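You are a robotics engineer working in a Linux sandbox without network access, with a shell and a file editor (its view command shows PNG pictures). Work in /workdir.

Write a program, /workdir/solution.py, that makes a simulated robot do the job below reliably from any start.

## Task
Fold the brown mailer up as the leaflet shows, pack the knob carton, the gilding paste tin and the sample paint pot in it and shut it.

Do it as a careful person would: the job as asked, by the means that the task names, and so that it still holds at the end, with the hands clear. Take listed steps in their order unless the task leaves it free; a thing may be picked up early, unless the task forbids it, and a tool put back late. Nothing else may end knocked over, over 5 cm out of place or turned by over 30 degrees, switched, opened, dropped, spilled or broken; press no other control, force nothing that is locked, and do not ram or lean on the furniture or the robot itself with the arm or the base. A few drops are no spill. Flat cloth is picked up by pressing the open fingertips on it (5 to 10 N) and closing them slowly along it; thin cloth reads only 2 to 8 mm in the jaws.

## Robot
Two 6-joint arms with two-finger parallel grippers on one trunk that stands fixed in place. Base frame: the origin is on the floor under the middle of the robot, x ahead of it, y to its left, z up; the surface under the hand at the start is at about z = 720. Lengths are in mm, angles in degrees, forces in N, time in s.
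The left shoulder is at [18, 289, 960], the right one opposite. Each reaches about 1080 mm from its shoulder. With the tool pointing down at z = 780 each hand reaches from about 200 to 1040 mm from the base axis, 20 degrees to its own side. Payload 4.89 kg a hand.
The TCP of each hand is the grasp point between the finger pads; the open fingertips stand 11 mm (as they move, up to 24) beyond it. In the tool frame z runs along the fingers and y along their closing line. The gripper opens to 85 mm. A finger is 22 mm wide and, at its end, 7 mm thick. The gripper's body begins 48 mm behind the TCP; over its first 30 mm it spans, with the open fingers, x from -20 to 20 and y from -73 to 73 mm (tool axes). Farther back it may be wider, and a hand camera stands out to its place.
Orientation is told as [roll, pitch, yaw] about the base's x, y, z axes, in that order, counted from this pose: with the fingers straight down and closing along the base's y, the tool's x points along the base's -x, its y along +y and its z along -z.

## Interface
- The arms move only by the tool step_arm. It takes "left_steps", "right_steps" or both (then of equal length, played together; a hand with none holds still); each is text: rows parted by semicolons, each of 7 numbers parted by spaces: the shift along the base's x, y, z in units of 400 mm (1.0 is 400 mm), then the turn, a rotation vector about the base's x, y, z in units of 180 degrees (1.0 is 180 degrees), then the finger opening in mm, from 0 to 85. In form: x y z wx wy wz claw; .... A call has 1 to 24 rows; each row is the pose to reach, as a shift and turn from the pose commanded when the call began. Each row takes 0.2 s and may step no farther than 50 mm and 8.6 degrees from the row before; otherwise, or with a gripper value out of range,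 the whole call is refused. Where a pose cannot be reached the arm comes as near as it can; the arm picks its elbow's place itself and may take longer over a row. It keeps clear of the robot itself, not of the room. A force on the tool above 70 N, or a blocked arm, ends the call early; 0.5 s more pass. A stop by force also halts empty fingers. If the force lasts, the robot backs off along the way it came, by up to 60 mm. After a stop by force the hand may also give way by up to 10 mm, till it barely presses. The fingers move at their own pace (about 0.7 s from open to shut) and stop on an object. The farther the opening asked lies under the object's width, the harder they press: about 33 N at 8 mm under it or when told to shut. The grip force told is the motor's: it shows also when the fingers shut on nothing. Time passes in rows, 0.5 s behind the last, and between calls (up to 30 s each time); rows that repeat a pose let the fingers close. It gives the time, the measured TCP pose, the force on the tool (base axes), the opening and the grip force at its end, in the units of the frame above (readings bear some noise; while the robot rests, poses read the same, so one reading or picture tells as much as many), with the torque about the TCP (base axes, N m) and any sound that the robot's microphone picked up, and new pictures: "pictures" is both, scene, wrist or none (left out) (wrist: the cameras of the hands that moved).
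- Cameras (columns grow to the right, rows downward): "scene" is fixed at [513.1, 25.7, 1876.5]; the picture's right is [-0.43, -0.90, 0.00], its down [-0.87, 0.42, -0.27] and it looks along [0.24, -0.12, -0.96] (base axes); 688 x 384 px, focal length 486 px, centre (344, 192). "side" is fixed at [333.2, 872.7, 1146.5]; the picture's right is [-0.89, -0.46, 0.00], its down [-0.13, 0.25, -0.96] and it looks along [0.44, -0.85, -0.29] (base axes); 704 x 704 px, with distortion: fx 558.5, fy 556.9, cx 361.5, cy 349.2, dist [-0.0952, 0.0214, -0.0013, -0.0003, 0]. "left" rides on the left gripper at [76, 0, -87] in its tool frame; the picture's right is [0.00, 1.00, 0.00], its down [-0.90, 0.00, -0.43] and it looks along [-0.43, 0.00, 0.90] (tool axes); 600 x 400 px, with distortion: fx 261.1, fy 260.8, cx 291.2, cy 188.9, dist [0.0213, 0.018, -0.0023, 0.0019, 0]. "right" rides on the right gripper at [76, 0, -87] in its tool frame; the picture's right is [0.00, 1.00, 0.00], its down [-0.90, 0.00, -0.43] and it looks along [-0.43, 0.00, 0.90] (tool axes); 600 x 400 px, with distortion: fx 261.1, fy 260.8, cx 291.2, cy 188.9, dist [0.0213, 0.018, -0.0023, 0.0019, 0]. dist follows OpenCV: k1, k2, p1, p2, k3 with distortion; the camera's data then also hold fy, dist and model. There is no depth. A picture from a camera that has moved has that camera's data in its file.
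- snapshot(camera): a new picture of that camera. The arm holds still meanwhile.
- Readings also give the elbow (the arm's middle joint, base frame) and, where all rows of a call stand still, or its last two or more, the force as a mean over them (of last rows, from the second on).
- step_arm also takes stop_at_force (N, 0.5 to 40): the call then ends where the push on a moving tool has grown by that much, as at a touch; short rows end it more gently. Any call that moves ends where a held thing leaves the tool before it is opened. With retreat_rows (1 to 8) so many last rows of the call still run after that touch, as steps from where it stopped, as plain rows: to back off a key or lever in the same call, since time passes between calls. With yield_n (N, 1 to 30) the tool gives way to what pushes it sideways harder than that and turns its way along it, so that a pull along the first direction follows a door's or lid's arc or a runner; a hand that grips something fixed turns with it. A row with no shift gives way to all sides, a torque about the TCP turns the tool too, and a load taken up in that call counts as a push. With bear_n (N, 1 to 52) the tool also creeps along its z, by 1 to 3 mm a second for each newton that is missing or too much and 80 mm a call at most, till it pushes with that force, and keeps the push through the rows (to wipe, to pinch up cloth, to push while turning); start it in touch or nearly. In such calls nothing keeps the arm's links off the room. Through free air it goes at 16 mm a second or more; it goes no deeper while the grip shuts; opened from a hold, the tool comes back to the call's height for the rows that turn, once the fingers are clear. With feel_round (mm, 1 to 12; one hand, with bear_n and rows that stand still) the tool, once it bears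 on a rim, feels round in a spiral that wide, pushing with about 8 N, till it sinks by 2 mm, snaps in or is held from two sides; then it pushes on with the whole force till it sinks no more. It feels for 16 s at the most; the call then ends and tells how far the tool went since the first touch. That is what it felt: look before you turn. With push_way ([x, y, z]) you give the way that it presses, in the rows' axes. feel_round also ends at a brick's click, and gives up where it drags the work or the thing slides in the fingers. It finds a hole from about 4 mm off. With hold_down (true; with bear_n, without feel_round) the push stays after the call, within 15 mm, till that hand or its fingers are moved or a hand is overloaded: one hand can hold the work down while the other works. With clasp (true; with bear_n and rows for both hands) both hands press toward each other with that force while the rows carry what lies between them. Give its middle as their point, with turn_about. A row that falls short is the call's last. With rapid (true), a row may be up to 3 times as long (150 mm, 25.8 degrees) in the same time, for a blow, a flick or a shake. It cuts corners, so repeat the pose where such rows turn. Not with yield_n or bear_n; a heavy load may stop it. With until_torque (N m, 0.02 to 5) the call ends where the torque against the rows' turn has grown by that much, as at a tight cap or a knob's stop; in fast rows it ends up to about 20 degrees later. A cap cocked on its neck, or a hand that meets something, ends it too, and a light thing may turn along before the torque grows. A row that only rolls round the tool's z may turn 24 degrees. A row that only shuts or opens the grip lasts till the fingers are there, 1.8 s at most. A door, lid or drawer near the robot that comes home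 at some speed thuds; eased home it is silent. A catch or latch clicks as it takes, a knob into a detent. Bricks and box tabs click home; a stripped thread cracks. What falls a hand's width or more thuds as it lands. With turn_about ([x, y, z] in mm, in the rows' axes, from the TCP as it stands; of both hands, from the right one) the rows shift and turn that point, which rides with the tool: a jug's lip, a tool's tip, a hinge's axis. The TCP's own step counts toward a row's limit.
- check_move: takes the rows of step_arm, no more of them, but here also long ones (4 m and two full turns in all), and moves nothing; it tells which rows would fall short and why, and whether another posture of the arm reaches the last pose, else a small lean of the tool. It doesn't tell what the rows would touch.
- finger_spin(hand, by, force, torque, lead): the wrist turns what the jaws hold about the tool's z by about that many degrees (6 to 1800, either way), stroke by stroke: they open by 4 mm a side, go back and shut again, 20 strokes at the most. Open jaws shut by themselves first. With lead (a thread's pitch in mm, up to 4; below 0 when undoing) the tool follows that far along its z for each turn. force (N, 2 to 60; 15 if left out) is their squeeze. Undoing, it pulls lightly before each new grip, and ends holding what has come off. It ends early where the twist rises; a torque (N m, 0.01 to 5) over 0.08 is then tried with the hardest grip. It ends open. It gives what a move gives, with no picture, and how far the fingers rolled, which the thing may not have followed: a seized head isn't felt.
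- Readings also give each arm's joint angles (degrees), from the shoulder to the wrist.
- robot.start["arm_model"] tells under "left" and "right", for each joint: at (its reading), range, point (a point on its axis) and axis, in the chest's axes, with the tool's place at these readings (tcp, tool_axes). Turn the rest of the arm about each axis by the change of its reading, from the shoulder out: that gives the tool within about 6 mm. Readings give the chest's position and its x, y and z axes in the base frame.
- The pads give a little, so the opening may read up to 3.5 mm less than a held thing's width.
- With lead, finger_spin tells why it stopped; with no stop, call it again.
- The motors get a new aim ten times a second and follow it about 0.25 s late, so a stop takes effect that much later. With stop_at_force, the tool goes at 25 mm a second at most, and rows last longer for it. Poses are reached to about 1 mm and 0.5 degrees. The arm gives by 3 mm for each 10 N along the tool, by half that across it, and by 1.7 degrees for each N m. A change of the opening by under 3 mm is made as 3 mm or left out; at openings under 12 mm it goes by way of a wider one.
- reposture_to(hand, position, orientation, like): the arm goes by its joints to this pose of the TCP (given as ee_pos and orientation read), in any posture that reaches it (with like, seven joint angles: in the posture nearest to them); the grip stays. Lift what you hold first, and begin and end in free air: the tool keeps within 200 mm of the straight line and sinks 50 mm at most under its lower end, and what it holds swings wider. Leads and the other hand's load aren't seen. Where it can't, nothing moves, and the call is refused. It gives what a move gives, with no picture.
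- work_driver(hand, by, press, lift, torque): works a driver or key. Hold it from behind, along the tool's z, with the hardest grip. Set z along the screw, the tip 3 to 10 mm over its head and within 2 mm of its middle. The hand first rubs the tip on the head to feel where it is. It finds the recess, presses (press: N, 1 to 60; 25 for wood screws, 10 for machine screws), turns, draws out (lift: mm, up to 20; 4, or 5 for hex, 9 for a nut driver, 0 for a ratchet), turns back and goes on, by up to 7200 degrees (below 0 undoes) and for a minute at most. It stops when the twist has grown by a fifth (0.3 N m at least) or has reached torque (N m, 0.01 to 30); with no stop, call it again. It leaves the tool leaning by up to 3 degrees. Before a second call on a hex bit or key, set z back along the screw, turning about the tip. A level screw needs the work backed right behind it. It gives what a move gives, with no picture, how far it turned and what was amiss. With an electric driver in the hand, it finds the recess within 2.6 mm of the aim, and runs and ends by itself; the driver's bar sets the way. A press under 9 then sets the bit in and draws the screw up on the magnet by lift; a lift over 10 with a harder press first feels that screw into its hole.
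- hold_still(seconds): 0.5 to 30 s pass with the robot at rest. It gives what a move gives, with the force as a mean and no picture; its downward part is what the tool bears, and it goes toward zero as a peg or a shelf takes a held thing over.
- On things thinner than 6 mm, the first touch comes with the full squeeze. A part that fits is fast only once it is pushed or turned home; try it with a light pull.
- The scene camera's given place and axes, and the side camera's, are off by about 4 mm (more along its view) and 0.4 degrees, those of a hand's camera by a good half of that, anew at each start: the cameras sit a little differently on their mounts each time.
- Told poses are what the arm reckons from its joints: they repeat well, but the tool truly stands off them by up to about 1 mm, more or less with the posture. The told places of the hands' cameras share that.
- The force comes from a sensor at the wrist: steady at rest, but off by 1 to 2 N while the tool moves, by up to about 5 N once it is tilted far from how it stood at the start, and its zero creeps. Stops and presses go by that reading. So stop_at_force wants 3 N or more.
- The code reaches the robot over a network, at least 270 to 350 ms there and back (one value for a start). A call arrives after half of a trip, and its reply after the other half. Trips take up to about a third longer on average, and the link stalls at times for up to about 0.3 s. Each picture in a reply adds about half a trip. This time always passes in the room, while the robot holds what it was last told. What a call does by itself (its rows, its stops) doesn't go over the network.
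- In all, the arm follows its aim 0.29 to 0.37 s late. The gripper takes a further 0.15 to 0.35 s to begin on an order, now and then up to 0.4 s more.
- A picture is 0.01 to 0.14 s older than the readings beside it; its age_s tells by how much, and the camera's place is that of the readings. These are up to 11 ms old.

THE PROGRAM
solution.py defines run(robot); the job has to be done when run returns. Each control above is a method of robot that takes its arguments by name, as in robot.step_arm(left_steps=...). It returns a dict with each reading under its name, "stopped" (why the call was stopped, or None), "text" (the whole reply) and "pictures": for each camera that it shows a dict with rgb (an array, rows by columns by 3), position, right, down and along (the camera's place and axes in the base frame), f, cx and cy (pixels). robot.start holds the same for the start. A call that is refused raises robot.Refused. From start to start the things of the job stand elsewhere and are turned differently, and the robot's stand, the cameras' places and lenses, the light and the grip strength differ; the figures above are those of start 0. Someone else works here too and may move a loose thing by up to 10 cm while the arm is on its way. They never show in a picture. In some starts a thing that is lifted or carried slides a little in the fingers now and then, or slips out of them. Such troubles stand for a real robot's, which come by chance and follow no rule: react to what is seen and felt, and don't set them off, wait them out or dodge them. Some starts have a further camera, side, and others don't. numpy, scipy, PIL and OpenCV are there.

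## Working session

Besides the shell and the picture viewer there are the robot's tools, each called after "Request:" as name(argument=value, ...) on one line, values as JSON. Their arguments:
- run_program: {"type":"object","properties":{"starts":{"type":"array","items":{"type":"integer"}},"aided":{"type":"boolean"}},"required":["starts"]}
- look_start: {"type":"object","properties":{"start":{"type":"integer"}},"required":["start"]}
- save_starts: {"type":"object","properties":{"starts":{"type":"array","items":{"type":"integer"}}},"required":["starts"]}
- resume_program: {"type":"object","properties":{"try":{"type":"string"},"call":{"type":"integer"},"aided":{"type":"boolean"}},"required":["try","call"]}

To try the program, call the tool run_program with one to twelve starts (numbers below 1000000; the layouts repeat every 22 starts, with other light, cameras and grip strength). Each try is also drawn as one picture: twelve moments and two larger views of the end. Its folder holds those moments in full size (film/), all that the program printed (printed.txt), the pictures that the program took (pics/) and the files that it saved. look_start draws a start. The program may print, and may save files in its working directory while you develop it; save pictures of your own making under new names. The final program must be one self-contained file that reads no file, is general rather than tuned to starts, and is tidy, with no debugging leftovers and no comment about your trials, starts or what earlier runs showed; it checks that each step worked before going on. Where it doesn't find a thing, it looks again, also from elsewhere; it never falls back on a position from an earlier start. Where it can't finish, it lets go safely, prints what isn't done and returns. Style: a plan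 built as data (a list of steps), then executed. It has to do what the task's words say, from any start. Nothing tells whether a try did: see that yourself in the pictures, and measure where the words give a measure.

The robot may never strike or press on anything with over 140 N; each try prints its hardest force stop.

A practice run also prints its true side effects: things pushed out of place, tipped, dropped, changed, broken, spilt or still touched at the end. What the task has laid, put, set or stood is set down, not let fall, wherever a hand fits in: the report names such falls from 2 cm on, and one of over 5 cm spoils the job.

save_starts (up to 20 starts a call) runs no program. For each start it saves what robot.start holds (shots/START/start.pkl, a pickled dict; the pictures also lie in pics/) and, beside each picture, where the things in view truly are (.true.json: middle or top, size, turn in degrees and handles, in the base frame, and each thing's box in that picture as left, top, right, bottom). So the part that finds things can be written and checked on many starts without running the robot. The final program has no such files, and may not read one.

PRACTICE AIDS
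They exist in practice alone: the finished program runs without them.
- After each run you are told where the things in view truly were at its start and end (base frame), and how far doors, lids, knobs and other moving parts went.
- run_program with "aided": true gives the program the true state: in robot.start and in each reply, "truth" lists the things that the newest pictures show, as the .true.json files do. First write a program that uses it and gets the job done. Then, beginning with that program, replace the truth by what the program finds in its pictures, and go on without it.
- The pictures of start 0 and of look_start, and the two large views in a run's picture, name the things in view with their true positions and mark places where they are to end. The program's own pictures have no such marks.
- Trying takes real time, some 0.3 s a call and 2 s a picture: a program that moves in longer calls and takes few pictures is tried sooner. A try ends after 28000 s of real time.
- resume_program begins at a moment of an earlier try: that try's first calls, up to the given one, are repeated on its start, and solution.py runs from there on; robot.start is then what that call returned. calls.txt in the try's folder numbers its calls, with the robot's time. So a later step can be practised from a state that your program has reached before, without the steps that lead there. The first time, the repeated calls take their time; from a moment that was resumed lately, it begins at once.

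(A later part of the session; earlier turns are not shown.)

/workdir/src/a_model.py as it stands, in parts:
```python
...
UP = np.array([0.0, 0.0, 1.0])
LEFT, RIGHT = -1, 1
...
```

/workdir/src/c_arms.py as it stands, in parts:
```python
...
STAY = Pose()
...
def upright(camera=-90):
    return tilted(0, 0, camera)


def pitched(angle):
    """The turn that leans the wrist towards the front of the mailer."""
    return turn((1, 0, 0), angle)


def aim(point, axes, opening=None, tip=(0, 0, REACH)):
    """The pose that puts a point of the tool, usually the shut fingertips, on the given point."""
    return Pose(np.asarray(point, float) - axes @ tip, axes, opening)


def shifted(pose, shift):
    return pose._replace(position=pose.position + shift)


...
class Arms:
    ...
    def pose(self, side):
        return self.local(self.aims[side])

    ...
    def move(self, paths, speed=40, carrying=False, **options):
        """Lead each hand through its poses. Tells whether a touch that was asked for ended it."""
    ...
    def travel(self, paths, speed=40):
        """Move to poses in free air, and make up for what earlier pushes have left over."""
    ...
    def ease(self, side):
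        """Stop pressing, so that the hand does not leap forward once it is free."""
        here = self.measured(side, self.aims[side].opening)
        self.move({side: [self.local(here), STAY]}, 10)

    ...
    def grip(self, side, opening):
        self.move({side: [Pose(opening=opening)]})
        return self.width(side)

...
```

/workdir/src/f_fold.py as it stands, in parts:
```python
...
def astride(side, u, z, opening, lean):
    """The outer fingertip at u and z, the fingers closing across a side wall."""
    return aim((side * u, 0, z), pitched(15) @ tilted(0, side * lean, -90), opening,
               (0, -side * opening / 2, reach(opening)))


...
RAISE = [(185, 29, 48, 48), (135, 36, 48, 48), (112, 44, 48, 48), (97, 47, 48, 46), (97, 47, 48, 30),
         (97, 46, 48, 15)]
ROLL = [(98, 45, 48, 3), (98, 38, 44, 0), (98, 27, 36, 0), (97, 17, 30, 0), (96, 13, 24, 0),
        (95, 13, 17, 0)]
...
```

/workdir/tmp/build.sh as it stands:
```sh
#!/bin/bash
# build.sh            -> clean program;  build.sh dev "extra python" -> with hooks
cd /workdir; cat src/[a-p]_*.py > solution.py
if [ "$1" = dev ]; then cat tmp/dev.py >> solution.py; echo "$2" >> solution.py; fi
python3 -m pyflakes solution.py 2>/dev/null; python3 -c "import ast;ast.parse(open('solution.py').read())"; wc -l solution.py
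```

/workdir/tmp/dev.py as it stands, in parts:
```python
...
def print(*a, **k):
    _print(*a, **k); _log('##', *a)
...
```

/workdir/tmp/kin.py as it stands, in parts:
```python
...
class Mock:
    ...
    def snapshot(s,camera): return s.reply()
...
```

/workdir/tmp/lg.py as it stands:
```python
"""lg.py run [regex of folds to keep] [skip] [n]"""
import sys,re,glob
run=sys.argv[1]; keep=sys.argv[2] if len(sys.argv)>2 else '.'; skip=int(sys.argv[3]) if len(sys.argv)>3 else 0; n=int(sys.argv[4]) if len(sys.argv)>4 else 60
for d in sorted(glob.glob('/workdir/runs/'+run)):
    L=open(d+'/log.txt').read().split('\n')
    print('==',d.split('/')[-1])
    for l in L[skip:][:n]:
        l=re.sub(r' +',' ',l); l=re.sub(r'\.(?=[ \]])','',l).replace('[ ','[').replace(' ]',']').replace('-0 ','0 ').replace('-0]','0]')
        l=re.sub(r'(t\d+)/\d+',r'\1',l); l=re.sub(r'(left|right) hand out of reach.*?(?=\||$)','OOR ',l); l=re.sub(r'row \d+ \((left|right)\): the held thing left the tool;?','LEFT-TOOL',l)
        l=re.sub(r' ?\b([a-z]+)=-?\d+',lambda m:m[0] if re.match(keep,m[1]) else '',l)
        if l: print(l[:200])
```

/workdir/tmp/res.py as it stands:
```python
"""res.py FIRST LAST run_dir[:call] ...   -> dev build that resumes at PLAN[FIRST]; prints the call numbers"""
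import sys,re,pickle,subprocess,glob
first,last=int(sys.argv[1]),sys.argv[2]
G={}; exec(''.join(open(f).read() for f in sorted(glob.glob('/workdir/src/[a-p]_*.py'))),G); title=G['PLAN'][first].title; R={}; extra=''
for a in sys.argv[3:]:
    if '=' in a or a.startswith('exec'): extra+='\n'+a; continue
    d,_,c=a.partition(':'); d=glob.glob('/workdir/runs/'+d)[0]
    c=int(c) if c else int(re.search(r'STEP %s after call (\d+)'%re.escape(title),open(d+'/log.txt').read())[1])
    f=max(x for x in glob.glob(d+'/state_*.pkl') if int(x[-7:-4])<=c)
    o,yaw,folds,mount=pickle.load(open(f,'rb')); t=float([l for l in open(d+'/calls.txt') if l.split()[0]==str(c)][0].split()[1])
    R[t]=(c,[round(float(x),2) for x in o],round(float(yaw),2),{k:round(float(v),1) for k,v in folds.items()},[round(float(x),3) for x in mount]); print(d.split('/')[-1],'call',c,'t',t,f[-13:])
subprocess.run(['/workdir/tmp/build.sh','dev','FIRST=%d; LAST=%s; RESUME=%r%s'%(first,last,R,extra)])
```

Request:
resume_program(try="069_start131", call=155, aided=true)

```text
start 131: the program ran to its end; ended at 450 s after 17 calls; force stops 0; side effects: order box right back ear is still touched; order box left inner is still touched; order box right front ear is still touched; picture: runs/072_start131/film.png
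truly, at the start (base frame, mm): brown mailer middle [765.0, -80.0, 721.0], turned -143.0 degrees; knob carton middle [721.0, -390.0, 743.0], turned -144.0 degrees; brown mailer inside top [768.0, -83.0, 723.0], turned -143.0 degrees; gilding paste tin middle [771.0, -459.0, 739.0], turned -144.0 degrees; sample paint pot middle [821.0, -528.0, 745.0], turned -144.0 degrees; brown mailer right front ear middle [623.0, -81.0, 721.0], turned to -0.0 degrees (shut 90.0, open 0.0); brown mailer front wall middle [715.0, -12.0, 721.0], turned to 0.0 degrees (shut 90.0, open 0.0); order board middle [771.0, -459.0, 724.0], turned -144.0 degrees; brown mailer right outer wall middle [667.0, -153.0, 721.0], turned to -0.0 degrees (shut 90.0, open 0.0); brown mailer right wall top middle [641.0, -172.0, 721.0], turned to 0.0 degrees (shut 90.0, open 0.0); brown mailer right inner wall middle [615.0, -191.0, 721.0], turned to 0.0 degrees (shut 90.0, open 0.0); brown mailer left front ear middle [808.0, 56.0, 721.0], turned to -0.0 degrees (shut 90.0, open 0.0); brown mailer right back ear middle [723.0, -216.0, 721.0], turned to 0.0 degrees (shut 90.0, open 0.0)
truly, at the end (base frame, mm): brown mailer middle [539.0, 8.0, 721.0], turned -91.0 degrees; knob carton middle [721.0, -390.0, 743.0], turned -144.0 degrees; brown mailer inside top [543.0, 8.0, 723.0], turned -91.0 degrees; gilding paste tin middle [771.0, -459.0, 739.0], turned -144.0 degrees; sample paint pot middle [821.0, -528.0, 745.0], turned -144.0 degrees; brown mailer left outer wall middle [540.0, 102.0, 751.0], turned to 88.8 degrees (shut 90.0, open 0.0); brown mailer left inner wall middle [540.0, 87.0, 755.0], turned to 96.8 degrees (shut 90.0, open 0.0); brown mailer left wall top middle [540.0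, 99.0, 781.0], turned to 65.3 degrees (shut 90.0, open 0.0); brown mailer left front ear middle [509.0, 99.0, 749.0], turned to 89.5 degrees (shut 90.0, open 0.0); brown mailer right front ear middle [506.0, -82.0, 749.0], turned to 87.5 degrees (shut 90.0, open 0.0); brown mailer right back ear middle [568.0, -83.0, 749.0], turned to 89.1 degrees (shut 90.0, open 0.0); brown mailer right outer wall middle [536.0, -106.0, 742.0], turned to 43.6 degrees (shut 90.0, open 0.0); brown mailer right wall top middle [536.0, -130.0, 764.0], turned to 0.1 degrees (shut 90.0, open 0.0); brown mailer right inner wall middle [536.0, -146.0, 791.0], turned to 18.4 degrees (shut 90.0, open 0.0); brown mailer right lid wing middle [591.0, -96.0, 835.0], turned to -0.4 degrees (shut 90.0, open 0.0); brown mailer left lid wing middle [595.0, 110.0, 835.0], turned to -1.2 degrees (shut 90.0, open 0.0)
truly, parts that move: brown mailer right front ear turns from 90 (shut) to 0 (open) degrees: -0 at the start, -0 to 91.5 on the way, 87.5 at the end; brown mailer front wall turns from 90 (shut) to 0 (open) degrees: 0 at the start, 0 to 90.9 on the way, 90.9 at the end; brown mailer right outer wall turns from 90 (shut) to 0 (open) degrees: -0 at the start, -0 to 45.3 on the way, 43.6 at the end; brown mailer right wall top turns from 90 (shut) to 0 (open) degrees: 0 at the start, 0 to 0.1 on the way, 0.1 at the end; brown mailer right inner wall turns from 90 (shut) to 0 (open) degrees: 0 at the start, 0 to 18.4 on the way, 18.4 at the end; brown mailer left front ear turns from 90 (shut) to 0 (open) degrees: -0 at the start, -0 to 89.8 on the way, 89.5 at the end; brown mailer right back ear turns from 90 (shut) to 0 (open) degrees: 0 at the start, 0 to 93.4 on the way, 89.1 at the end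; brown mailer left inner wall turns from 90 (shut) to 0 (open) degrees: 96.7 at the start, 96.7 to 113.4 on the way, 96.8 at the end
The mailer is folded, packed and shut.
sim 450 real 70 calls 172
```

```bash
cd /workdir; python3 tmp/lg.py '072_start131' | cut -c1-200; ls runs/072_start131/pics
```

```text
== 072_start131
## The mailer is folded, packed and shut.
156 t424 l [-90.2 -5.7 35.8] F[1 -1 0] w9.3/22 | [0.2 -1] -0.1 lfe=90 low=90 lwt=69 liw=111 rfe=90 rbe=92 row=45 riw=18 LF:90 RB:90 RF:90
157 t425 l [-90.2 -5.7 35.8] F[1 0 0] w9.3/22 | [0.2 -1] -0.1 lfe=90 low=90 lwt=69 liw=111 rfe=90 rbe=92 row=45 riw=18 LF:90 RB:90 RF:90
158 t427 l [-90.2 -5.6 32.5] F[-4 -5 30] w9.3/22 | [0.2 -1] -0.1 lfe=90 low=90 lwt=70 liw=110 rfe=90 rbe=92 row=45 riw=18 LF:90 RB:90 RF:90
159 t429 l [-90.2 -5.5 32.3] F[0 0 0] w9.3/22 | [0.2 -1] -0.1 lfe=90 low=90 lwt=70 liw=110 rfe=90 rbe=92 row=45 riw=18 LF:90 RB:90 RF:90
160 t430 l [-90 -5.6 32.5] F[1 -1 0] w15.5/0 | [0.2 -1] -0.1 lfe=90 low=90 lwt=68 liw=108 rfe=90 rbe=92 row=45 riw=18 LF:90 RB:90 RF:90
161 t433 l [-90.5 12.9 46.4] F[1 -2 0] w15.5/1 | [-2.5 5.7] -4.5 lfe=90 low=90 lwt=66 liw=106 rfe=87 rbe=90 row=44 riw=18 LF:89 RB:90 RF:90
162 t435 l [-90 12.5 42.4] F[1 -1 2] w15.5/1 | [-2.5 5.7] -4.5 lfe=90 low=90 lwt=67 liw=107 rfe=87 rbe=90 row=44 riw=18 LF:89 RB:90 RF:90
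163 t437 l [-90.2 12.8 39.1] F[-1 -2 3] w16.1/1 | [-2.5 5.7] -4.5 lfe=90 low=90 lwt=67 liw=107 rfe=87 rbe=90 row=44 riw=18 LF:89 RB:90 RF:90
164 t438 l [-90.3 12.8 38.9] F[0 -1 10] w15.5/1 | [-2.5 5.7] -4.5 lfe=90 low=90 lwt=67 liw=107 rfe=87 rbe=90 row=44 riw=18 LF:89 RB:90 RF:90
165 t440 l [-91.1 12.3 38.8] F[-3 -3 11] w10.5/26 | [-1.5 6.4] -3.5 lfe=90 low=90 lwt=66 liw=113 rfe=87 rbe=89 row=44 riw=18 LF:90 RF:90 RB:90
166 t442 l [-91.1 12.2 38.7] F[-5 -3 19] w10.5/26 | [-1.5 6.4] -3.5 lfe=90 low=90 lwt=67 liw=113 rfe=87 rbe=89 row=44 riw=18 LF:90 RF:90 RB:90
167 t443 l [-91 12.2 38.7] F[-6 -3 26] w10.5/26 | [-1.5 6.4] -3.5 lfe=90 low=90 lwt=67 liw=113 rfe=87 rbe=89 row=44 riw=18 LF:90 RF:90 RB:90
168 t444 l [-91 12.2 38.5] F[-7 -4 32] w10.5/26 | [-1.5 6.4] -3.5 lfe=90 low=90 lwt=67 liw=113 rfe=87 rbe=89 row=44 riw=18 LF:90 RF:90 RB:90
169 t446 l [-91 12.1 37.1] F[-7 -5 35] w10.5/27 | [-1.5 6.4] -3.5 lfe=90 low=90 lwt=67 liw=113 rfe=87 rbe=89 row=44 riw=18 LF:90 RF:90 RB:90
170 snapshot left
171 t448 l [-91.2 11.4 36.8] F[-1 -2 0] w9.6/25 | [-1.5 5.7] -3.2 lfe=90 low=90 lwt=67 liw=113 rfe=87 rbe=89 row=44 riw=18 LF:90 RF:90 RB:90
172 t450 l [-91.8 12.2 37.4] F[1 -1 0] w40.3/0 | [-1.5 6] -3.2 lfe=90 low=89 lwt=65 liw=97 rfe=88 rbe=89 row=44 riw=18 LF:90 RF:90 RB:90
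212_left.json
212_left.png
```

```bash
cd /workdir; cat > tmp/x1.py <<'E'
def AFTER(job):
    arms, side = job.arms, LEFT
    arms.aims[LEFT]=arms.aims[LEFT]._replace(opening=17); arms.aims[RIGHT]=arms.aims[RIGHT]._replace(opening=21.7)
    arms.move({RIGHT: [shifted(arms.pose(RIGHT), -6*UP), STAY]}, 4)
    def palm(z, opening): return aim((side*90, 18, z), pitched(40) @ upright(), opening)
    arms.move({side: [palm(28, 17), STAY, palm(28,13), STAY, STAY]}, 5)
    for z in (22,18,14,10,7,4,1):
        if not arms.clicks: arms.move({side: [palm(z, 13), STAY]}, 3)
    arms.robot.snapshot(camera='left')
    arms.ease(side); arms.grip(side, 40)
E
python3 tmp/res.py 8 8 069_start131:155 "exec('''$(cat tmp/x1.py)''')"
```

```text
1432 solution.py
069_start131 call 155 t 421.4 state_144.pkl
```

Request:
resume_program(try="069_start131", call=155, aided=true)

```text
start 131: the program ran to its end; ended at 444 s after 14 calls; force stops 0; side effects: order box right back ear is still touched; order box left roll is still touched; order box left inner is still touched; order box right front ear is still touched; picture: runs/073_start131/film.png
truly, at the start (base frame, mm): brown mailer middle [765.0, -80.0, 721.0], turned -143.0 degrees; knob carton middle [721.0, -390.0, 743.0], turned -144.0 degrees; brown mailer inside top [768.0, -83.0, 723.0], turned -143.0 degrees; gilding paste tin middle [771.0, -459.0, 739.0], turned -144.0 degrees; sample paint pot middle [821.0, -528.0, 745.0], turned -144.0 degrees; brown mailer right front ear middle [623.0, -81.0, 721.0], turned to -0.0 degrees (shut 90.0, open 0.0); brown mailer front wall middle [715.0, -12.0, 721.0], turned to 0.0 degrees (shut 90.0, open 0.0); order board middle [771.0, -459.0, 724.0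], turned -144.0 degrees; brown mailer right outer wall middle [667.0, -153.0, 721.0], turned to -0.0 degrees (shut 90.0, open 0.0); brown mailer right wall top middle [641.0, -172.0, 721.0], turned to 0.0 degrees (shut 90.0, open 0.0); brown mailer right inner wall middle [615.0, -191.0, 721.0], turned to 0.0 degrees (shut 90.0, open 0.0); brown mailer left front ear middle [808.0, 56.0, 721.0], turned to -0.0 degrees (shut 90.0, open 0.0); brown mailer right back ear middle [723.0, -216.0, 721.0], turned to 0.0 degrees (shut 90.0, open 0.0)
truly, at the end (base frame, mm): brown mailer middle [540.0, 7.0, 721.0], turned -91.0 degrees; knob carton middle [721.0, -390.0, 743.0], turned -144.0 degrees; brown mailer inside top [544.0, 7.0, 723.0], turned -91.0 degrees; gilding paste tin middle [771.0, -459.0, 739.0], turned -144.0 degrees; sample paint pot middle [821.0, -528.0, 745.0], turned -144.0 degrees; brown mailer left outer wall middle [543.0, 100.0, 751.0], turned to 90.3 degrees (shut 90.0, open 0.0); brown mailer left inner wall middle [542.0, 85.0, 755.0], turned to 96.0 degrees (shut 90.0, open 0.0); brown mailer left front ear middle [510.0, 98.0, 751.0], turned to 89.8 degrees (shut 90.0, open 0.0); brown mailer left wall top middle [543.0, 96.0, 781.0], turned to 67.0 degrees (shut 90.0, open 0.0); brown mailer right back ear middle [572.0, -82.0, 751.0], turned to 94.6 degrees (shut 90.0, open 0.0); brown mailer right front ear middle [505.0, -82.0, 751.0], turned to 90.9 degrees (shut 90.0, open 0.0); brown mailer right outer wall middle [537.0, -107.0, 742.0], turned to 44.8 degrees (shut 90.0, open 0.0); brown mailer right wall top middle [537.0, -130.0, 765.0], turned to 0.1 degrees (shut 90.0, open 0.0); brown mailer right inner wall middle [536.0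, -145.0, 793.0], turned to 18.4 degrees (shut 90.0, open 0.0); brown mailer right lid wing middle [603.0, -98.0, 835.0], turned to -0.4 degrees (shut 90.0, open 0.0); brown mailer front wall middle [482.0, 8.0, 750.0], turned to 86.8 degrees (shut 90.0, open 0.0)
truly, parts that move: brown mailer right front ear turns from 90 (shut) to 0 (open) degrees: -0 at the start, -0 to 92 on the way, 90.9 at the end; brown mailer front wall turns from 90 (shut) to 0 (open) degrees: 0 at the start, 0 to 91.4 on the way, 86.8 at the end; brown mailer right outer wall turns from 90 (shut) to 0 (open) degrees: -0 at the start, -0 to 45.3 on the way, 44.8 at the end; brown mailer right wall top turns from 90 (shut) to 0 (open) degrees: 0 at the start, 0 to 0.1 on the way, 0.1 at the end; brown mailer right inner wall turns from 90 (shut) to 0 (open) degrees: 0 at the start, 0 to 18.4 on the way, 18.4 at the end; brown mailer left front ear turns from 90 (shut) to 0 (open) degrees: -0 at the start, -0 to 90 on the way, 89.8 at the end; brown mailer right back ear turns from 90 (shut) to 0 (open) degrees: 0 at the start, 0 to 94.6 on the way, 94.6 at the end; brown mailer left inner wall turns from 90 (shut) to 0 (open) degrees: 96.7 at the start, 96 to 109.8 on the way, 96 at the end
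The mailer is folded, packed and shut.
sim 444 real 59 calls 169
```

```bash
cd /workdir; python3 tmp/lg.py '073_start131' | cut -c1-200
```

```text
== 073_start131
## The mailer is folded, packed and shut.
156 t424 r [87.7 1.1 61.6] F[1 1 20] w24.5/2 | [0.9 -0.9] 0.1 fw=91 lfe=90 low=89 lwt=74 liw=97 rfe=92 rbe=94 row=45 riw=18 LF:90 RB:91 RF:89
157 t426 l [-89.8 2.2 47.1] F[1 -2 0] w16.1/2 LEFT-TOOL | [-2.7 7] -4.6 fw=90 lfe=90 low=89 lwt=72 liw=100 rfe=90 rbe=93 row=45 riw=18 LF:82 RB:89 RF:90
158 t428 l [-89.7 2.7 45.6] F[0 -1 0] w14.3/5 | [-2.4 7.3] -4.7 fw=90 lfe=90 low=90 lwt=69 liw=106 rfe=90 rbe=94 row=45 riw=18 LF:83 RB:88 RF:88
159 t429 l [-90.4 2.7 40.3] F[-1 -2 1] w13.6/4 | [-1.4 7.7] -4.4 fw=89 lfe=90 low=90 lwt=69 liw=107 rfe=90 rbe=94 row=45 riw=18 LF:86 RB:88 RF:88
160 t431 l [-90.2 2.6 38.7] F[-1 -1 8] w13.3/4 | [-0.8 7.5] -4.1 fw=89 lfe=90 low=90 lwt=69 liw=108 rfe=90 rbe=94 row=45 riw=18 LF:88 RB:88 RF:88
161 t433 l [-90.3 2.5 33.7] F[1 -1 0] w12.4/1 LEFT-TOOL | [-0.5 7.4] -4.2 fw=87 lfe=90 low=90 lwt=69 liw=109 rfe=90 rbe=94 row=45 riw=18 LF:87 RB:86 RF:88
162 t434 l [-90.1 2.5 33.7] F[-3 -3 2] w12.7/2 | [-0.1 7.7] -3.8 fw=87 lfe=90 low=90 lwt=69 liw=110 rfe=91 rbe=94 row=45 riw=18 LF:86 RB:86 RF:86
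163 t436 l [-90.3 2.3 32.9] F[-2 -1 10] w12.7/2 | [-0.1 7.7] -3.8 fw=87 lfe=90 low=90 lwt=69 liw=110 rfe=91 rbe=94 row=45 riw=18 LF:86 RB:86 RF:86
164 t437 l [-90.3 2.3 32.5] F[-3 -5 16] w12.7/2 | [-0.1 7.7] -3.8 fw=87 lfe=90 low=90 lwt=69 liw=110 rfe=91 rbe=94 row=45 riw=18 LF:86 RB:85 RF:86
165 t438 l [-90 2.2 32.2] F[-3 -5 24] w12.7/2 | [-0.1 7.7] -3.8 fw=87 lfe=90 low=90 lwt=69 liw=110 rfe=91 rbe=95 row=45 riw=18 LF:86 RB:85 RF:86
166 t440 l [-90 2 31.7] F[-3 -5 33] w12.7/2 | [-0.1 7.7] -3.8 fw=87 lfe=90 low=90 lwt=69 liw=110 rfe=91 rbe=95 row=45 riw=18 LF:86 RB:85 RF:86
167 snapshot left
168 t442 l [-90.1 1.8 32.5] F[-1 -1 2] w12.7/2 | [-0.1 7.7] -3.8 fw=87 lfe=90 low=90 lwt=69 liw=110 rfe=91 rbe=95 row=45 riw=18 LF:86 RB:85 RF:86
169 t444 l [-90.2 1.9 33.2] F[0 0 1] w40.0/0 | [-0.1 7.7] -3.8 fw=87 lfe=90 low=90 lwt=67 liw=96 rfe=91 rbe=95 row=45 riw=18 LF:86 RB:85 RF:86
```

```bash
cd /workdir; cat > tmp/x1.py <<'E'
def AFTER(job):
    arms, side = job.arms, LEFT
    arms.aims[LEFT]=arms.aims[LEFT]._replace(opening=17); arms.aims[RIGHT]=arms.aims[RIGHT]._replace(opening=21.7)
    arms.move({RIGHT: [shifted(arms.pose(RIGHT), -6*UP), STAY]}, 4)
    def at(*row): return shifted(astride(side, *row), (0, 18, 0))
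    arms.grip(side, 48)
    arms.travel({side: [astride(side, 112, 90, 48, 0), astride(side, 215, 80, 48, 48), at(*RAISE[0])]}, 20)
    arms.move({side: [at(*row) for row in RAISE]}, 12)
    arms.move({RIGHT: [shifted(arms.pose(RIGHT), 5*UP), STAY]}, 4)
    arms.move({side: [pose for row in ROLL for pose in (at(*row), STAY, STAY)]}, 8)
    def palm(z, opening): return aim((side*(95-opening/2), 18, z), pitched(40) @ upright(), opening)
    arms.move({side: [palm(26, 14), STAY, STAY]}, 5)
    for z in (20,16,13,10,7,4,1):
        if not arms.clicks: arms.move({side: [palm(z, 14), STAY]}, 3)
    arms.ease(side); arms.grip(side, 40)
E
python3 tmp/res.py 8 8 069_start131:155 "exec('''$(cat tmp/x1.py)''')"
```

```text
1437 solution.py
069_start131 call 155 t 421.4 state_144.pkl
```

Request:
resume_program(try="069_start131", call=155, aided=true)

```text
start 131: the program ran to its end; ended at 458 s after 17 calls; force stops 0; side effects: order box right back ear is still touched; order box left roll is still touched; order box left inner is still touched; order box right front ear is still touched; picture: runs/074_start131/film.png
truly, at the start (base frame, mm): brown mailer middle [765.0, -80.0, 721.0], turned -143.0 degrees; knob carton middle [721.0, -390.0, 743.0], turned -144.0 degrees; brown mailer inside top [768.0, -83.0, 723.0], turned -143.0 degrees; gilding paste tin middle [771.0, -459.0, 739.0], turned -144.0 degrees; sample paint pot middle [821.0, -528.0, 745.0], turned -144.0 degrees; brown mailer right front ear middle [623.0, -81.0, 721.0], turned to -0.0 degrees (shut 90.0, open 0.0); brown mailer front wall middle [715.0, -12.0, 721.0], turned to 0.0 degrees (shut 90.0, open 0.0); order board middle [771.0, -459.0, 724.0], turned -144.0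 degrees; brown mailer right outer wall middle [667.0, -153.0, 721.0], turned to -0.0 degrees (shut 90.0, open 0.0); brown mailer right wall top middle [641.0, -172.0, 721.0], turned to 0.0 degrees (shut 90.0, open 0.0); brown mailer right inner wall middle [615.0, -191.0, 721.0], turned to 0.0 degrees (shut 90.0, open 0.0); brown mailer left front ear middle [808.0, 56.0, 721.0], turned to -0.0 degrees (shut 90.0, open 0.0); brown mailer right back ear middle [723.0, -216.0, 721.0], turned to 0.0 degrees (shut 90.0, open 0.0)
truly, at the end (base frame, mm): brown mailer middle [532.0, 7.0, 721.0], turned -88.0 degrees; knob carton middle [721.0, -390.0, 743.0], turned -144.0 degrees; brown mailer inside top [536.0, 7.0, 723.0], turned -88.0 degrees; gilding paste tin middle [771.0, -459.0, 739.0], turned -144.0 degrees; sample paint pot middle [821.0, -528.0, 745.0], turned -144.0 degrees; brown mailer left outer wall middle [529.0, 100.0, 751.0], turned to 89.4 degrees (shut 90.0, open 0.0); brown mailer left inner wall middle [530.0, 85.0, 755.0], turned to 90.8 degrees (shut 90.0, open 0.0); brown mailer left wall top middle [529.0, 97.0, 781.0], turned to 70.0 degrees (shut 90.0, open 0.0); brown mailer left front ear middle [498.0, 96.0, 749.0], turned to 89.5 degrees (shut 90.0, open 0.0); brown mailer right back ear middle [567.0, -81.0, 749.0], turned to 92.0 degrees (shut 90.0, open 0.0); brown mailer right front ear middle [503.0, -84.0, 749.0], turned to 89.9 degrees (shut 90.0, open 0.0); brown mailer right outer wall middle [536.0, -107.0, 742.0], turned to 44.9 degrees (shut 90.0, open 0.0); brown mailer right wall top middle [536.0, -130.0, 765.0], turned to 0.1 degrees (shut 90.0, open 0.0); brown mailer right inner wall middle [537.0, -145.0, 793.0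], turned to 18.4 degrees (shut 90.0, open 0.0); brown mailer right lid wing middle [594.0, -95.0, 835.0], turned to -0.4 degrees (shut 90.0, open 0.0); brown mailer left lid wing middle [588.0, 112.0, 835.0], turned to -1.5 degrees (shut 90.0, open 0.0)
truly, parts that move: brown mailer right front ear turns from 90 (shut) to 0 (open) degrees: -0 at the start, -0 to 92.8 on the way, 89.9 at the end; brown mailer front wall turns from 90 (shut) to 0 (open) degrees: 0 at the start, 0 to 91.4 on the way, 91.4 at the end; brown mailer right outer wall turns from 90 (shut) to 0 (open) degrees: -0 at the start, -0 to 45.3 on the way, 44.9 at the end; brown mailer right wall top turns from 90 (shut) to 0 (open) degrees: 0 at the start, 0 to 0.1 on the way, 0.1 at the end; brown mailer right inner wall turns from 90 (shut) to 0 (open) degrees: 0 at the start, 0 to 18.4 on the way, 18.4 at the end; brown mailer left front ear turns from 90 (shut) to 0 (open) degrees: -0 at the start, -0 to 89.5 on the way, 89.5 at the end; brown mailer right back ear turns from 90 (shut) to 0 (open) degrees: 0 at the start, 0 to 95 on the way, 92 at the end; brown mailer left inner wall turns from 90 (shut) to 0 (open) degrees: 96.7 at the start, 53.9 to 105 on the way, 90.8 at the end
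The mailer is folded, packed and shut.
sim 458 real 88 calls 172
```

```bash
cd /workdir; python3 tmp/lg.py '074_start131' | cut -c1-200
```

```text
== 074_start131
## The mailer is folded, packed and shut.
156 t424 r [87.7 1.1 61.6] F[1 1 20] w24.5/2 | [0.9 -0.9] 0.1 fw=91 lfe=90 low=89 lwt=74 liw=97 rfe=92 rbe=94 row=45 riw=18 LF:90 RB:91 RF:89
157 t425 l [-85.8 -6.1 35.6] F[1 -1 1] w48.7/1 | [0.9 -0.9] 0.1 fw=91 lfe=90 low=89 lwt=74 liw=80 rfe=92 rbe=94 row=45 riw=18 LF:90 RB:91 RF:89
158 t430 l [-185.2 9.7 59.9] F[2 -1 1] w48.4/0 | [0.8 -0.9] 0.2 fw=91 bw=92 low=51 lwt=42 liw=54 rfe=92 rbe=94 row=45 riw=18 RB:91 RF:89
159 t434 l [-79.8 11.3 72.3] F[0 -1 0] w48.7/0 | [0.9 -0.7] 0.1 lfe=89 low=85 lwt=47 liw=60 rfe=92 rbe=94 row=45 riw=18 RB:91 RF:89 LF:90
160 t436 r [87.8 0.9 61.8] F[-1 3 9] w23.6/0 | [0.9 -1.1] -0.2 lfe=89 low=85 lwt=47 liw=60 rfe=92 rbe=94 row=45 riw=18 RB:90 RF:90 LF:90
161 t439 l [-79.8 12.4 49.1] F[2 0 0] w36.9/1 LEFT-TOOL | [1.9 -1.1] -0.2 lfe=89 low=87 lwt=64 liw=85 rfe=93 rbe=95 row=45 riw=18 RB:90 RF:90 LF:90
162 t442 l [-86.4 12.2 35.6] F[2 -1 0] w17.1/1 | [1.6 -0.8] -0.5 lfe=90 low=89 lwt=72 liw=101 rfe=93 rbe=95 row=45 riw=18 LF:88 RB:89 RF:89
163 t444 l [-88.6 2.6 43.7] F[2 -1 -1] w14.3/1 | [-0.8 -0.7] -0.5 lfe=90 low=90 lwt=70 liw=103 rfe=91 rbe=93 row=45 riw=18 LF:85 RB:89 RF:89
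164 t445 l [-88.5 2.6 38.2] F[1 -1 2] w14.9/1 | [-0.8 -0.7] -0.5 lfe=90 low=89 lwt=71 liw=103 rfe=90 rbe=92 row=45 riw=18 LF:90 RB:89 RF:89
165 t448 l [-87.9 2.5 33.7] F[1 -1 1] w14.3/1 | [-0.8 -0.7] -0.5 lfe=90 low=90 lwt=69 liw=105 rfe=90 rbe=92 row=45 riw=18 LF:90 RB:89 RF:89
166 t450 l [-88 2.5 33.1] F[0 0 6] w14.3/1 | [-0.8 -0.7] -0.5 lfe=90 low=90 lwt=71 liw=104 rfe=90 rbe=92 row=45 riw=18 LF:90 RB:89 RF:89
167 t451 l [-88 2.4 32.6] F[0 0 12] w14.3/1 | [-0.8 -0.7] -0.5 lfe=90 low=90 lwt=71 liw=104 rfe=90 rbe=92 row=45 riw=18 LF:90 RB:89 RF:89
168 t452 l [-88.2 2.3 32.3] F[2 -2 18] w14.3/1 | [-0.8 -0.7] -0.5 lfe=90 low=90 lwt=71 liw=104 rfe=90 rbe=92 row=45 riw=18 LF:90 RB:89 RF:89
169 t454 l [-88.1 2.3 31.9] F[-1 -5 26] w14.9/2 | [-0.8 -0.7] -0.5 lfe=90 low=90 lwt=71 liw=104 rfe=90 rbe=92 row=45 riw=18 LF:90 RB:89 RF:89
170 t455 l [-88.1 2.2 31.5] F[-2 -4 33] w14.9/1 | [-0.8 -0.7] -0.5 lfe=90 low=90 lwt=71 liw=103 rfe=90 rbe=92 row=45 riw=18 LF:90 RB:89 RF:89
171 t457 l [-88.1 2 32] F[1 -1 3] w14.9/2 | [-0.8 -0.7] -0.5 lfe=90 low=90 lwt=71 liw=104 rfe=90 rbe=92 row=45 riw=18 LF:90 RB:89 RF:89
172 t458 l [-88.1 2.1 32.6] F[1 -1 3] w40.3/1 | [-0.8 -0.7] -0.5 lfe=90 low=89 lwt=70 liw=91 rfe=90 rbe=92 row=45 riw=18 LF:90 RB:89 RF:89
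```

```bash
cd /workdir; cat > tmp/rolls.py <<'E'
import glob,re,sys
for d in sorted(sum((glob.glob('/workdir/runs/'+g) for g in sys.argv[1:]),[])):
    L=open(d+'/log.txt').read().split('\n'); cur=None
    for i,l in enumerate(L):
        m=re.match(r'## roll the (\w+) wall',l)
        if m: cur=m[1][0]; done=False; continue
        if l.startswith('STEP'): cur=None
        if not cur or done: continue
        w=re.search(r' %s \[([^\]]*)\] F\[([^\]]*)\] w([\d.]+)/(\d+)'%cur,l)
        if w and 5<float(w[3])<12 and int(w[4])>10:
            done=True; o=[]
            for k in (i-1,i+1,i+2,i+3):
                w=re.search(r' %s \[([^\]]*)\] F\[([^\]]*)\] w([\d.]+)/(\d+)'%cur,L[k])
                if not w: continue
                g=lambda n:(re.search(r' %s%s=(\d+)'%(cur,n),L[k]) or [0,'-'])[1]
                p=w[1].split(); F=w[2].split()
                o.append('u%.0f z%.0f F%.0f,%.0f w%s/%s %s/%s/%s%s'%(float(p[0]),float(p[2]),float(F[0]),float(F[2]),w[3],w[4],g('ow'),g('wt'),g('iw'),' CLICK' if 'click' in L[k] else ''))
            print(d[-12:],cur,' | '.join(o))
E
python3 tmp/rolls.py '067_*' '069_*' | cut -c5-210
```

```text
start113 l u-86 z37 F1,3 w18.8/6 89/77/92 | u-90 z37 F3,8 w9.2/29 90/71/109 | u-90 z36 F-5,38 w9.5/30 90/78/103 | u-90 z33 F-5,44 w9.5/30 90/81/99 CLICK
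start113 r u85 z39 F-6,7 w20.8/16 89/84/82 | u90 z39 F1,10 w9.2/30 90/72/108 | u90 z38 F4,41 w9.5/30 90/82/98 CLICK | u90 z38 F-3,-1 w9.5/30 90/83/97
start115 l u-86 z36 F0,-1 w16.6/0 90/68/105 | u-90 z36 F-1,0 w9.3/45 90/70/111 | u-90 z36 F-6,38 w9.3/45 90/70/110 | u-90 z35 F-8,50 w9.3/45 90/71/109
start115 r u86 z38 F-0,7 w21.1/20 89/85/81 | u91 z39 F4,9 w9.3/28 90/69/111 | u91 z37 F8,41 w9.6/28 90/81/100 CLICK | u91 z37 F0,2 w9.3/28 90/82/99
start116 l u-86 z36 F0,-0 w16.8/3 89/73/99 | u-90 z35 F-2,-0 w9.3/26 90/69/111 | u-90 z34 F-7,35 w9.3/26 90/70/110 | u-90 z30 F-8,37 w9.3/26 90/71/109
start116 r u85 z38 F-3,8 w21.5/13 89/86/79 | u90 z38 F2,10 w9.3/26 90/72/109 | u90 z34 F4,37 w9.3/26 90/82/99 CLICK | u90 z33 F-0,2 w9.3/26 90/82/98
start117 l u-86 z36 F1,1 w17.6/0 90/73/106 | u-90 z35 F3,-0 w9.2/34 90/74/107 | u-90 z35 F1,35 w9.2/34 90/76/104 | u-89 z30 F-1,36 w9.2/35 90/81/100 CLICK
start117 r u86 z38 F-2,9 w21.6/17 89/86/80 | u91 z38 F2,10 w9.2/30 90/70/110 | u90 z33 F6,34 w9.6/30 90/81/99 CLICK | u91 z33 F-0,5 w9.2/31 90/82/99
start118 l u-89 z36 F-0,-0 w9.3/7 90/69/111 | u-90 z30 F-5,34 w9.3/28 90/69/111 | u-90 z30 F-7,42 w9.3/28 90/70/110 | u-90 z29 F-1,-0 w9.3/28 90/72/109
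start118 r u85 z40 F-2,9 w21.9/17 89/87/77 | u91 z40 F5,11 w9.3/30 90/72/108 | u91 z38 F9,43 w9.6/30 90/82/99 CLICK | u91 z38 F2,0 w9.3/30 90/83/98
start120 l u-86 z36 F2,1 w16.8/1 89/73/98 | u-90 z36 F0,4 w9.2/29 90/69/111 | u-90 z36 F-4,38 w9.2/30 90/70/110 | u-90 z31 F-5,39 w9.2/29 90/76/104
start120 r u90 z39 F-0,12 w13.6/24 90/70/106 | u91 z34 F6,35 w9.7/26 90/82/98 CLICK | u91 z33 F-1,0 w9.2/25 90/82/98 | u91 z34 F-1,0 w40.5/0 90/82/97
start121 l u-86 z36 F1,1 w17.2/1 89/73/98 | u-89 z36 F2,4 w9.2/25 90/69/111 | u-89 z35 F-5,37 w9.2/26 90/70/110 | u-89 z30 F-3,37 w9.2/26 90/71/109
start121 r u85 z39 F-2,7 w22.3/14 89/88/77 | u91 z39 F3,9 w9.6/15 90/70/110 | u91 z33 F8,31 w9.6/28 90/81/100 CLICK | u91 z33 F1,0 w9.2/29 90/81/100
start122 l u-86 z37 F2,6 w19.4/10 89/80/88 | u-91 z37 F0,8 w9.4/20 90/71/109 | u-91 z30 F-2,25 w9.7/20 90/81/99 CLICK | u-91 z30 F1,3 w9.4/20 90/81/99
start122 r u85 z39 F-2,7 w20.9/14 89/84/82 | u90 z38 F4,9 w9.4/27 90/75/105 | u90 z32 F5,32 w9.4/27 90/82/99 CLICK | u90 z32 F1,4 w9.4/27 90/82/98
start121 l u-87 z37 F1,0 w16.8/1 89/73/99 | u-90 z36 F-0,1 w9.2/26 90/70/111 | u-90 z35 F-5,35 w9.2/26 90/71/109 | u-90 z31 F-6,38 w9.2/26 90/79/102
start121 r u86 z37 F-2,3 w21.6/13 89/85/81 | u91 z38 F3,6 w9.2/16 90/70/110 | u91 z32 F7,27 w9.2/29 90/81/99 CLICK | u92 z32 F2,1 w9.2/29 90/81/99
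start123 l u-86 z35 F4,-1 w17.9/1 89/75/95 | u-90 z35 F-0,-1 w9.5/16 90/69/111 | u-90 z30 F-4,25 w9.5/16 90/70/110 | u-91 z29 F-4,34 w9.5/16 90/70/110
start123 l u-86 z35 F1,-1 w17.6/0 90/60/112 | u-89 z35 F3,-1 w9.2/23 90/61/118 | u-90 z34 F-3,33 w9.2/24 90/63/117 | u-90 z30 F-4,35 w9.2/24 90/68/112
start123 l u-86 z36 F2,-1 w16.8/0 90/57/116 | u-89 z35 F4,-0 w9.2/24 90/60/120 | u-89 z34 F-2,33 w9.2/24 90/65/114 | u-89 z30 F-2,35 w9.2/24 90/69/111
start123 r u91 z37 F-1,10 w9.2/10 90/77/103 | u91 z32 F-4,4 w9.2/23 90/82/98 | u91 z33 F-0,1 w40.3/0 90/82/97 | u91 z92 F-1,0 w0.0/17 90/82/97
start124 l u-86 z36 F2,1 w18.7/3 89/77/92 | u-90 z36 F-2,4 w9.7/21 90/70/110 | u-90 z32 F-5,32 w9.7/21 90/80/100 CLICK | u-90 z32 F-1,2 w9.7/21 90/80/100
start124 r u85 z37 F-5,8 w22.0/15 89/86/79 | u91 z38 F1,10 w9.7/19 90/70/110 | u91 z33 F2,31 w9.7/29 90/82/99 CLICK | u91 z33 F0,4 w9.4/29 90/82/99
start125 l u-86 z36 F0,2 w16.5/2 89/73/99 | u-90 z36 F-0,4 w9.6/31 90/69/111 | u-90 z36 F-5,38 w9.6/31 90/69/111 | u-90 z33 F-7,45 w9.6/31 90/70/110
start125 r u85 z38 F-5,9 w22.4/18 89/88/77 | u90 z38 F1,10 w9.2/27 90/70/110 | u90 z35 F6,39 w9.6/27 90/82/99 CLICK | u90 z35 F2,2 w9.2/27 90/82/98
start126 l u-87 z36 F0,0 w17.1/0 90/72/107 | u-89 z35 F3,0 w9.3/32 90/73/107 | u-89 z35 F-1,37 w9.3/33 90/75/105 | u-89 z34 F-3,46 w9.3/33 90/83/98 CLICK
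start126 r u86 z38 F-2,7 w21.7/17 89/86/79 | u91 z39 F4,10 w9.3/18 90/72/108 | u90 z33 F8,32 w9.3/32 90/81/100 CLICK | u91 z33 F2,4 w9.3/33 90/81/100
start127 l u-86 z36 F1,-2 w16.6/1 89/73/98 | u-90 z36 F-0,-1 w9.3/33 90/70/111 | u-90 z36 F-6,34 w9.3/33 90/72/109 | u-90 z32 F-7,38 w9.3/33 90/76/104
start127 r u87 z39 F-2,6 w19.5/10 89/81/87 | u91 z39 F-0,9 w9.3/25 90/71/110 | u91 z33 F2,31 w9.3/42 90/82/99 CLICK | u91 z33 F-6,0 w9.3/41 90/82/99
start128 l u-86 z37 F2,2 w19.0/6 89/78/90 | u-90 z37 F1,4 w9.2/24 90/70/110 | u-90 z31 F-2,28 w9.5/25 90/78/102 | u-90 z29 F-3,34 w9.5/24 90/80/100 CLICK
start128 r u86 z38 F-2,6 w20.7/16 89/83/83 | u91 z38 F3,7 w9.5/17 90/71/109 | u91 z32 F6,31 w9.2/35 90/80/100 CLICK | u91 z32 F1,-0 w9.5/35 90/80/100
start129 l u-86 z36 F2,-1 w17.6/1 90/68/105 | u-90 z36 F1,-0 w9.2/32 90/70/110 | u-90 z35 F-5,36 w9.2/32 90/72/108 | u-90 z30 F-5,36 w9.2/32 90/76/104
start129 r u85 z38 F-5,10 w18.9/8 89/78/91 | u90 z36 F-3,7 w9.2/31 90/81/100 | u90 z36 F-4,3 w9.2/31 90/81/100 | u90 z36 F-1,0 w40.0/0 90/81/99
start130 l u-86 z36 F-0,3 w16.3/3 89/73/99 | u-90 z36 F1,2 w9.1/23 90/69/111 | u-90 z33 F-5,34 w9.1/24 90/70/110 | u-90 z29 F-6,36 w9.1/24 90/70/110
start130 r u85 z39 F-3,7 w23.6/16 89/91/72 | u91 z39 F5,9 w9.1/20 90/72/108 | u91 z32 F6,30 w9.1/21 90/82/99 CLICK | u92 z32 F1,0 w9.1/21 90/82/99
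start131 l u-86 z36 F3,0 w17.1/3 89/74/97 | u-89 z36 F2,3 w9.3/21 90/70/110 | u-89 z32 F-4,29 w9.3/22 90/70/110 | u-89 z29 F-1,33 w9.3/22 90/70/110
start131 l u-87 z36 F2,-0 w17.1/0 90/61/112 | u-89 z35 F2,0 w9.3/30 90/62/117 | u-90 z34 F-4,35 w9.3/30 90/64/116 | u-90 z30 F-3,39 w9.3/30 90/68/112
start131 l u-86 z35 F1,-1 w17.7/0 90/55/118 | u-89 z35 F4,-0 w9.3/30 90/59/120 | u-90 z34 F-1,32 w9.3/30 90/61/119 | u-90 z31 F-2,39 w9.3/30 90/64/116
start131 l u-86 z36 F2,-1 w16.7/1 90/59/114 | u-90 z36 F1,0 w9.3/30 90/62/118 | u-90 z35 F-5,34 w9.3/30 90/63/116 | u-90 z32 F-7,39 w9.3/30 90/70/110
start131 r u85 z39 F-1,9 w22.3/18 89/88/76 | u91 z39 F3,12 w9.3/23 90/71/109 | u91 z32 F7,32 w9.6/23 90/82/98 CLICK | u91 z32 F1,1 w9.3/23 90/82/98
start132 l u-86 z36 F1,1 w15.2/2 89/72/102 | u-90 z36 F-2,1 w9.1/42 90/69/111 | u-90 z36 F-6,38 w9.1/42 90/69/111 | u-90 z35 F-7,47 w9.1/42 90/70/110
start132 r u87 z38 F-0,7 w18.8/8 89/77/92 | u91 z36 F2,-0 w9.1/42 90/78/102 | u91 z35 F7,36 w9.1/42 90/79/101 | u90 z35 F9,44 w9.1/42 90/81/100 CLICK
start133 l u-87 z36 F0,-0 w18.0/0 89/69/104 | u-90 z36 F-2,-0 w9.2/39 90/70/110 | u-90 z34 F-6,36 w9.2/39 90/70/110 | u-90 z34 F-8,46 w9.2/39 90/72/108
start133 r u86 z38 F-2,7 w20.0/16 89/81/86 | u90 z38 F2,11 w9.2/29 90/71/109 | u90 z37 F6,42 w9.2/29 90/81/99 CLICK | u90 z37 F-2,2 w9.2/29 90/82/98
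```

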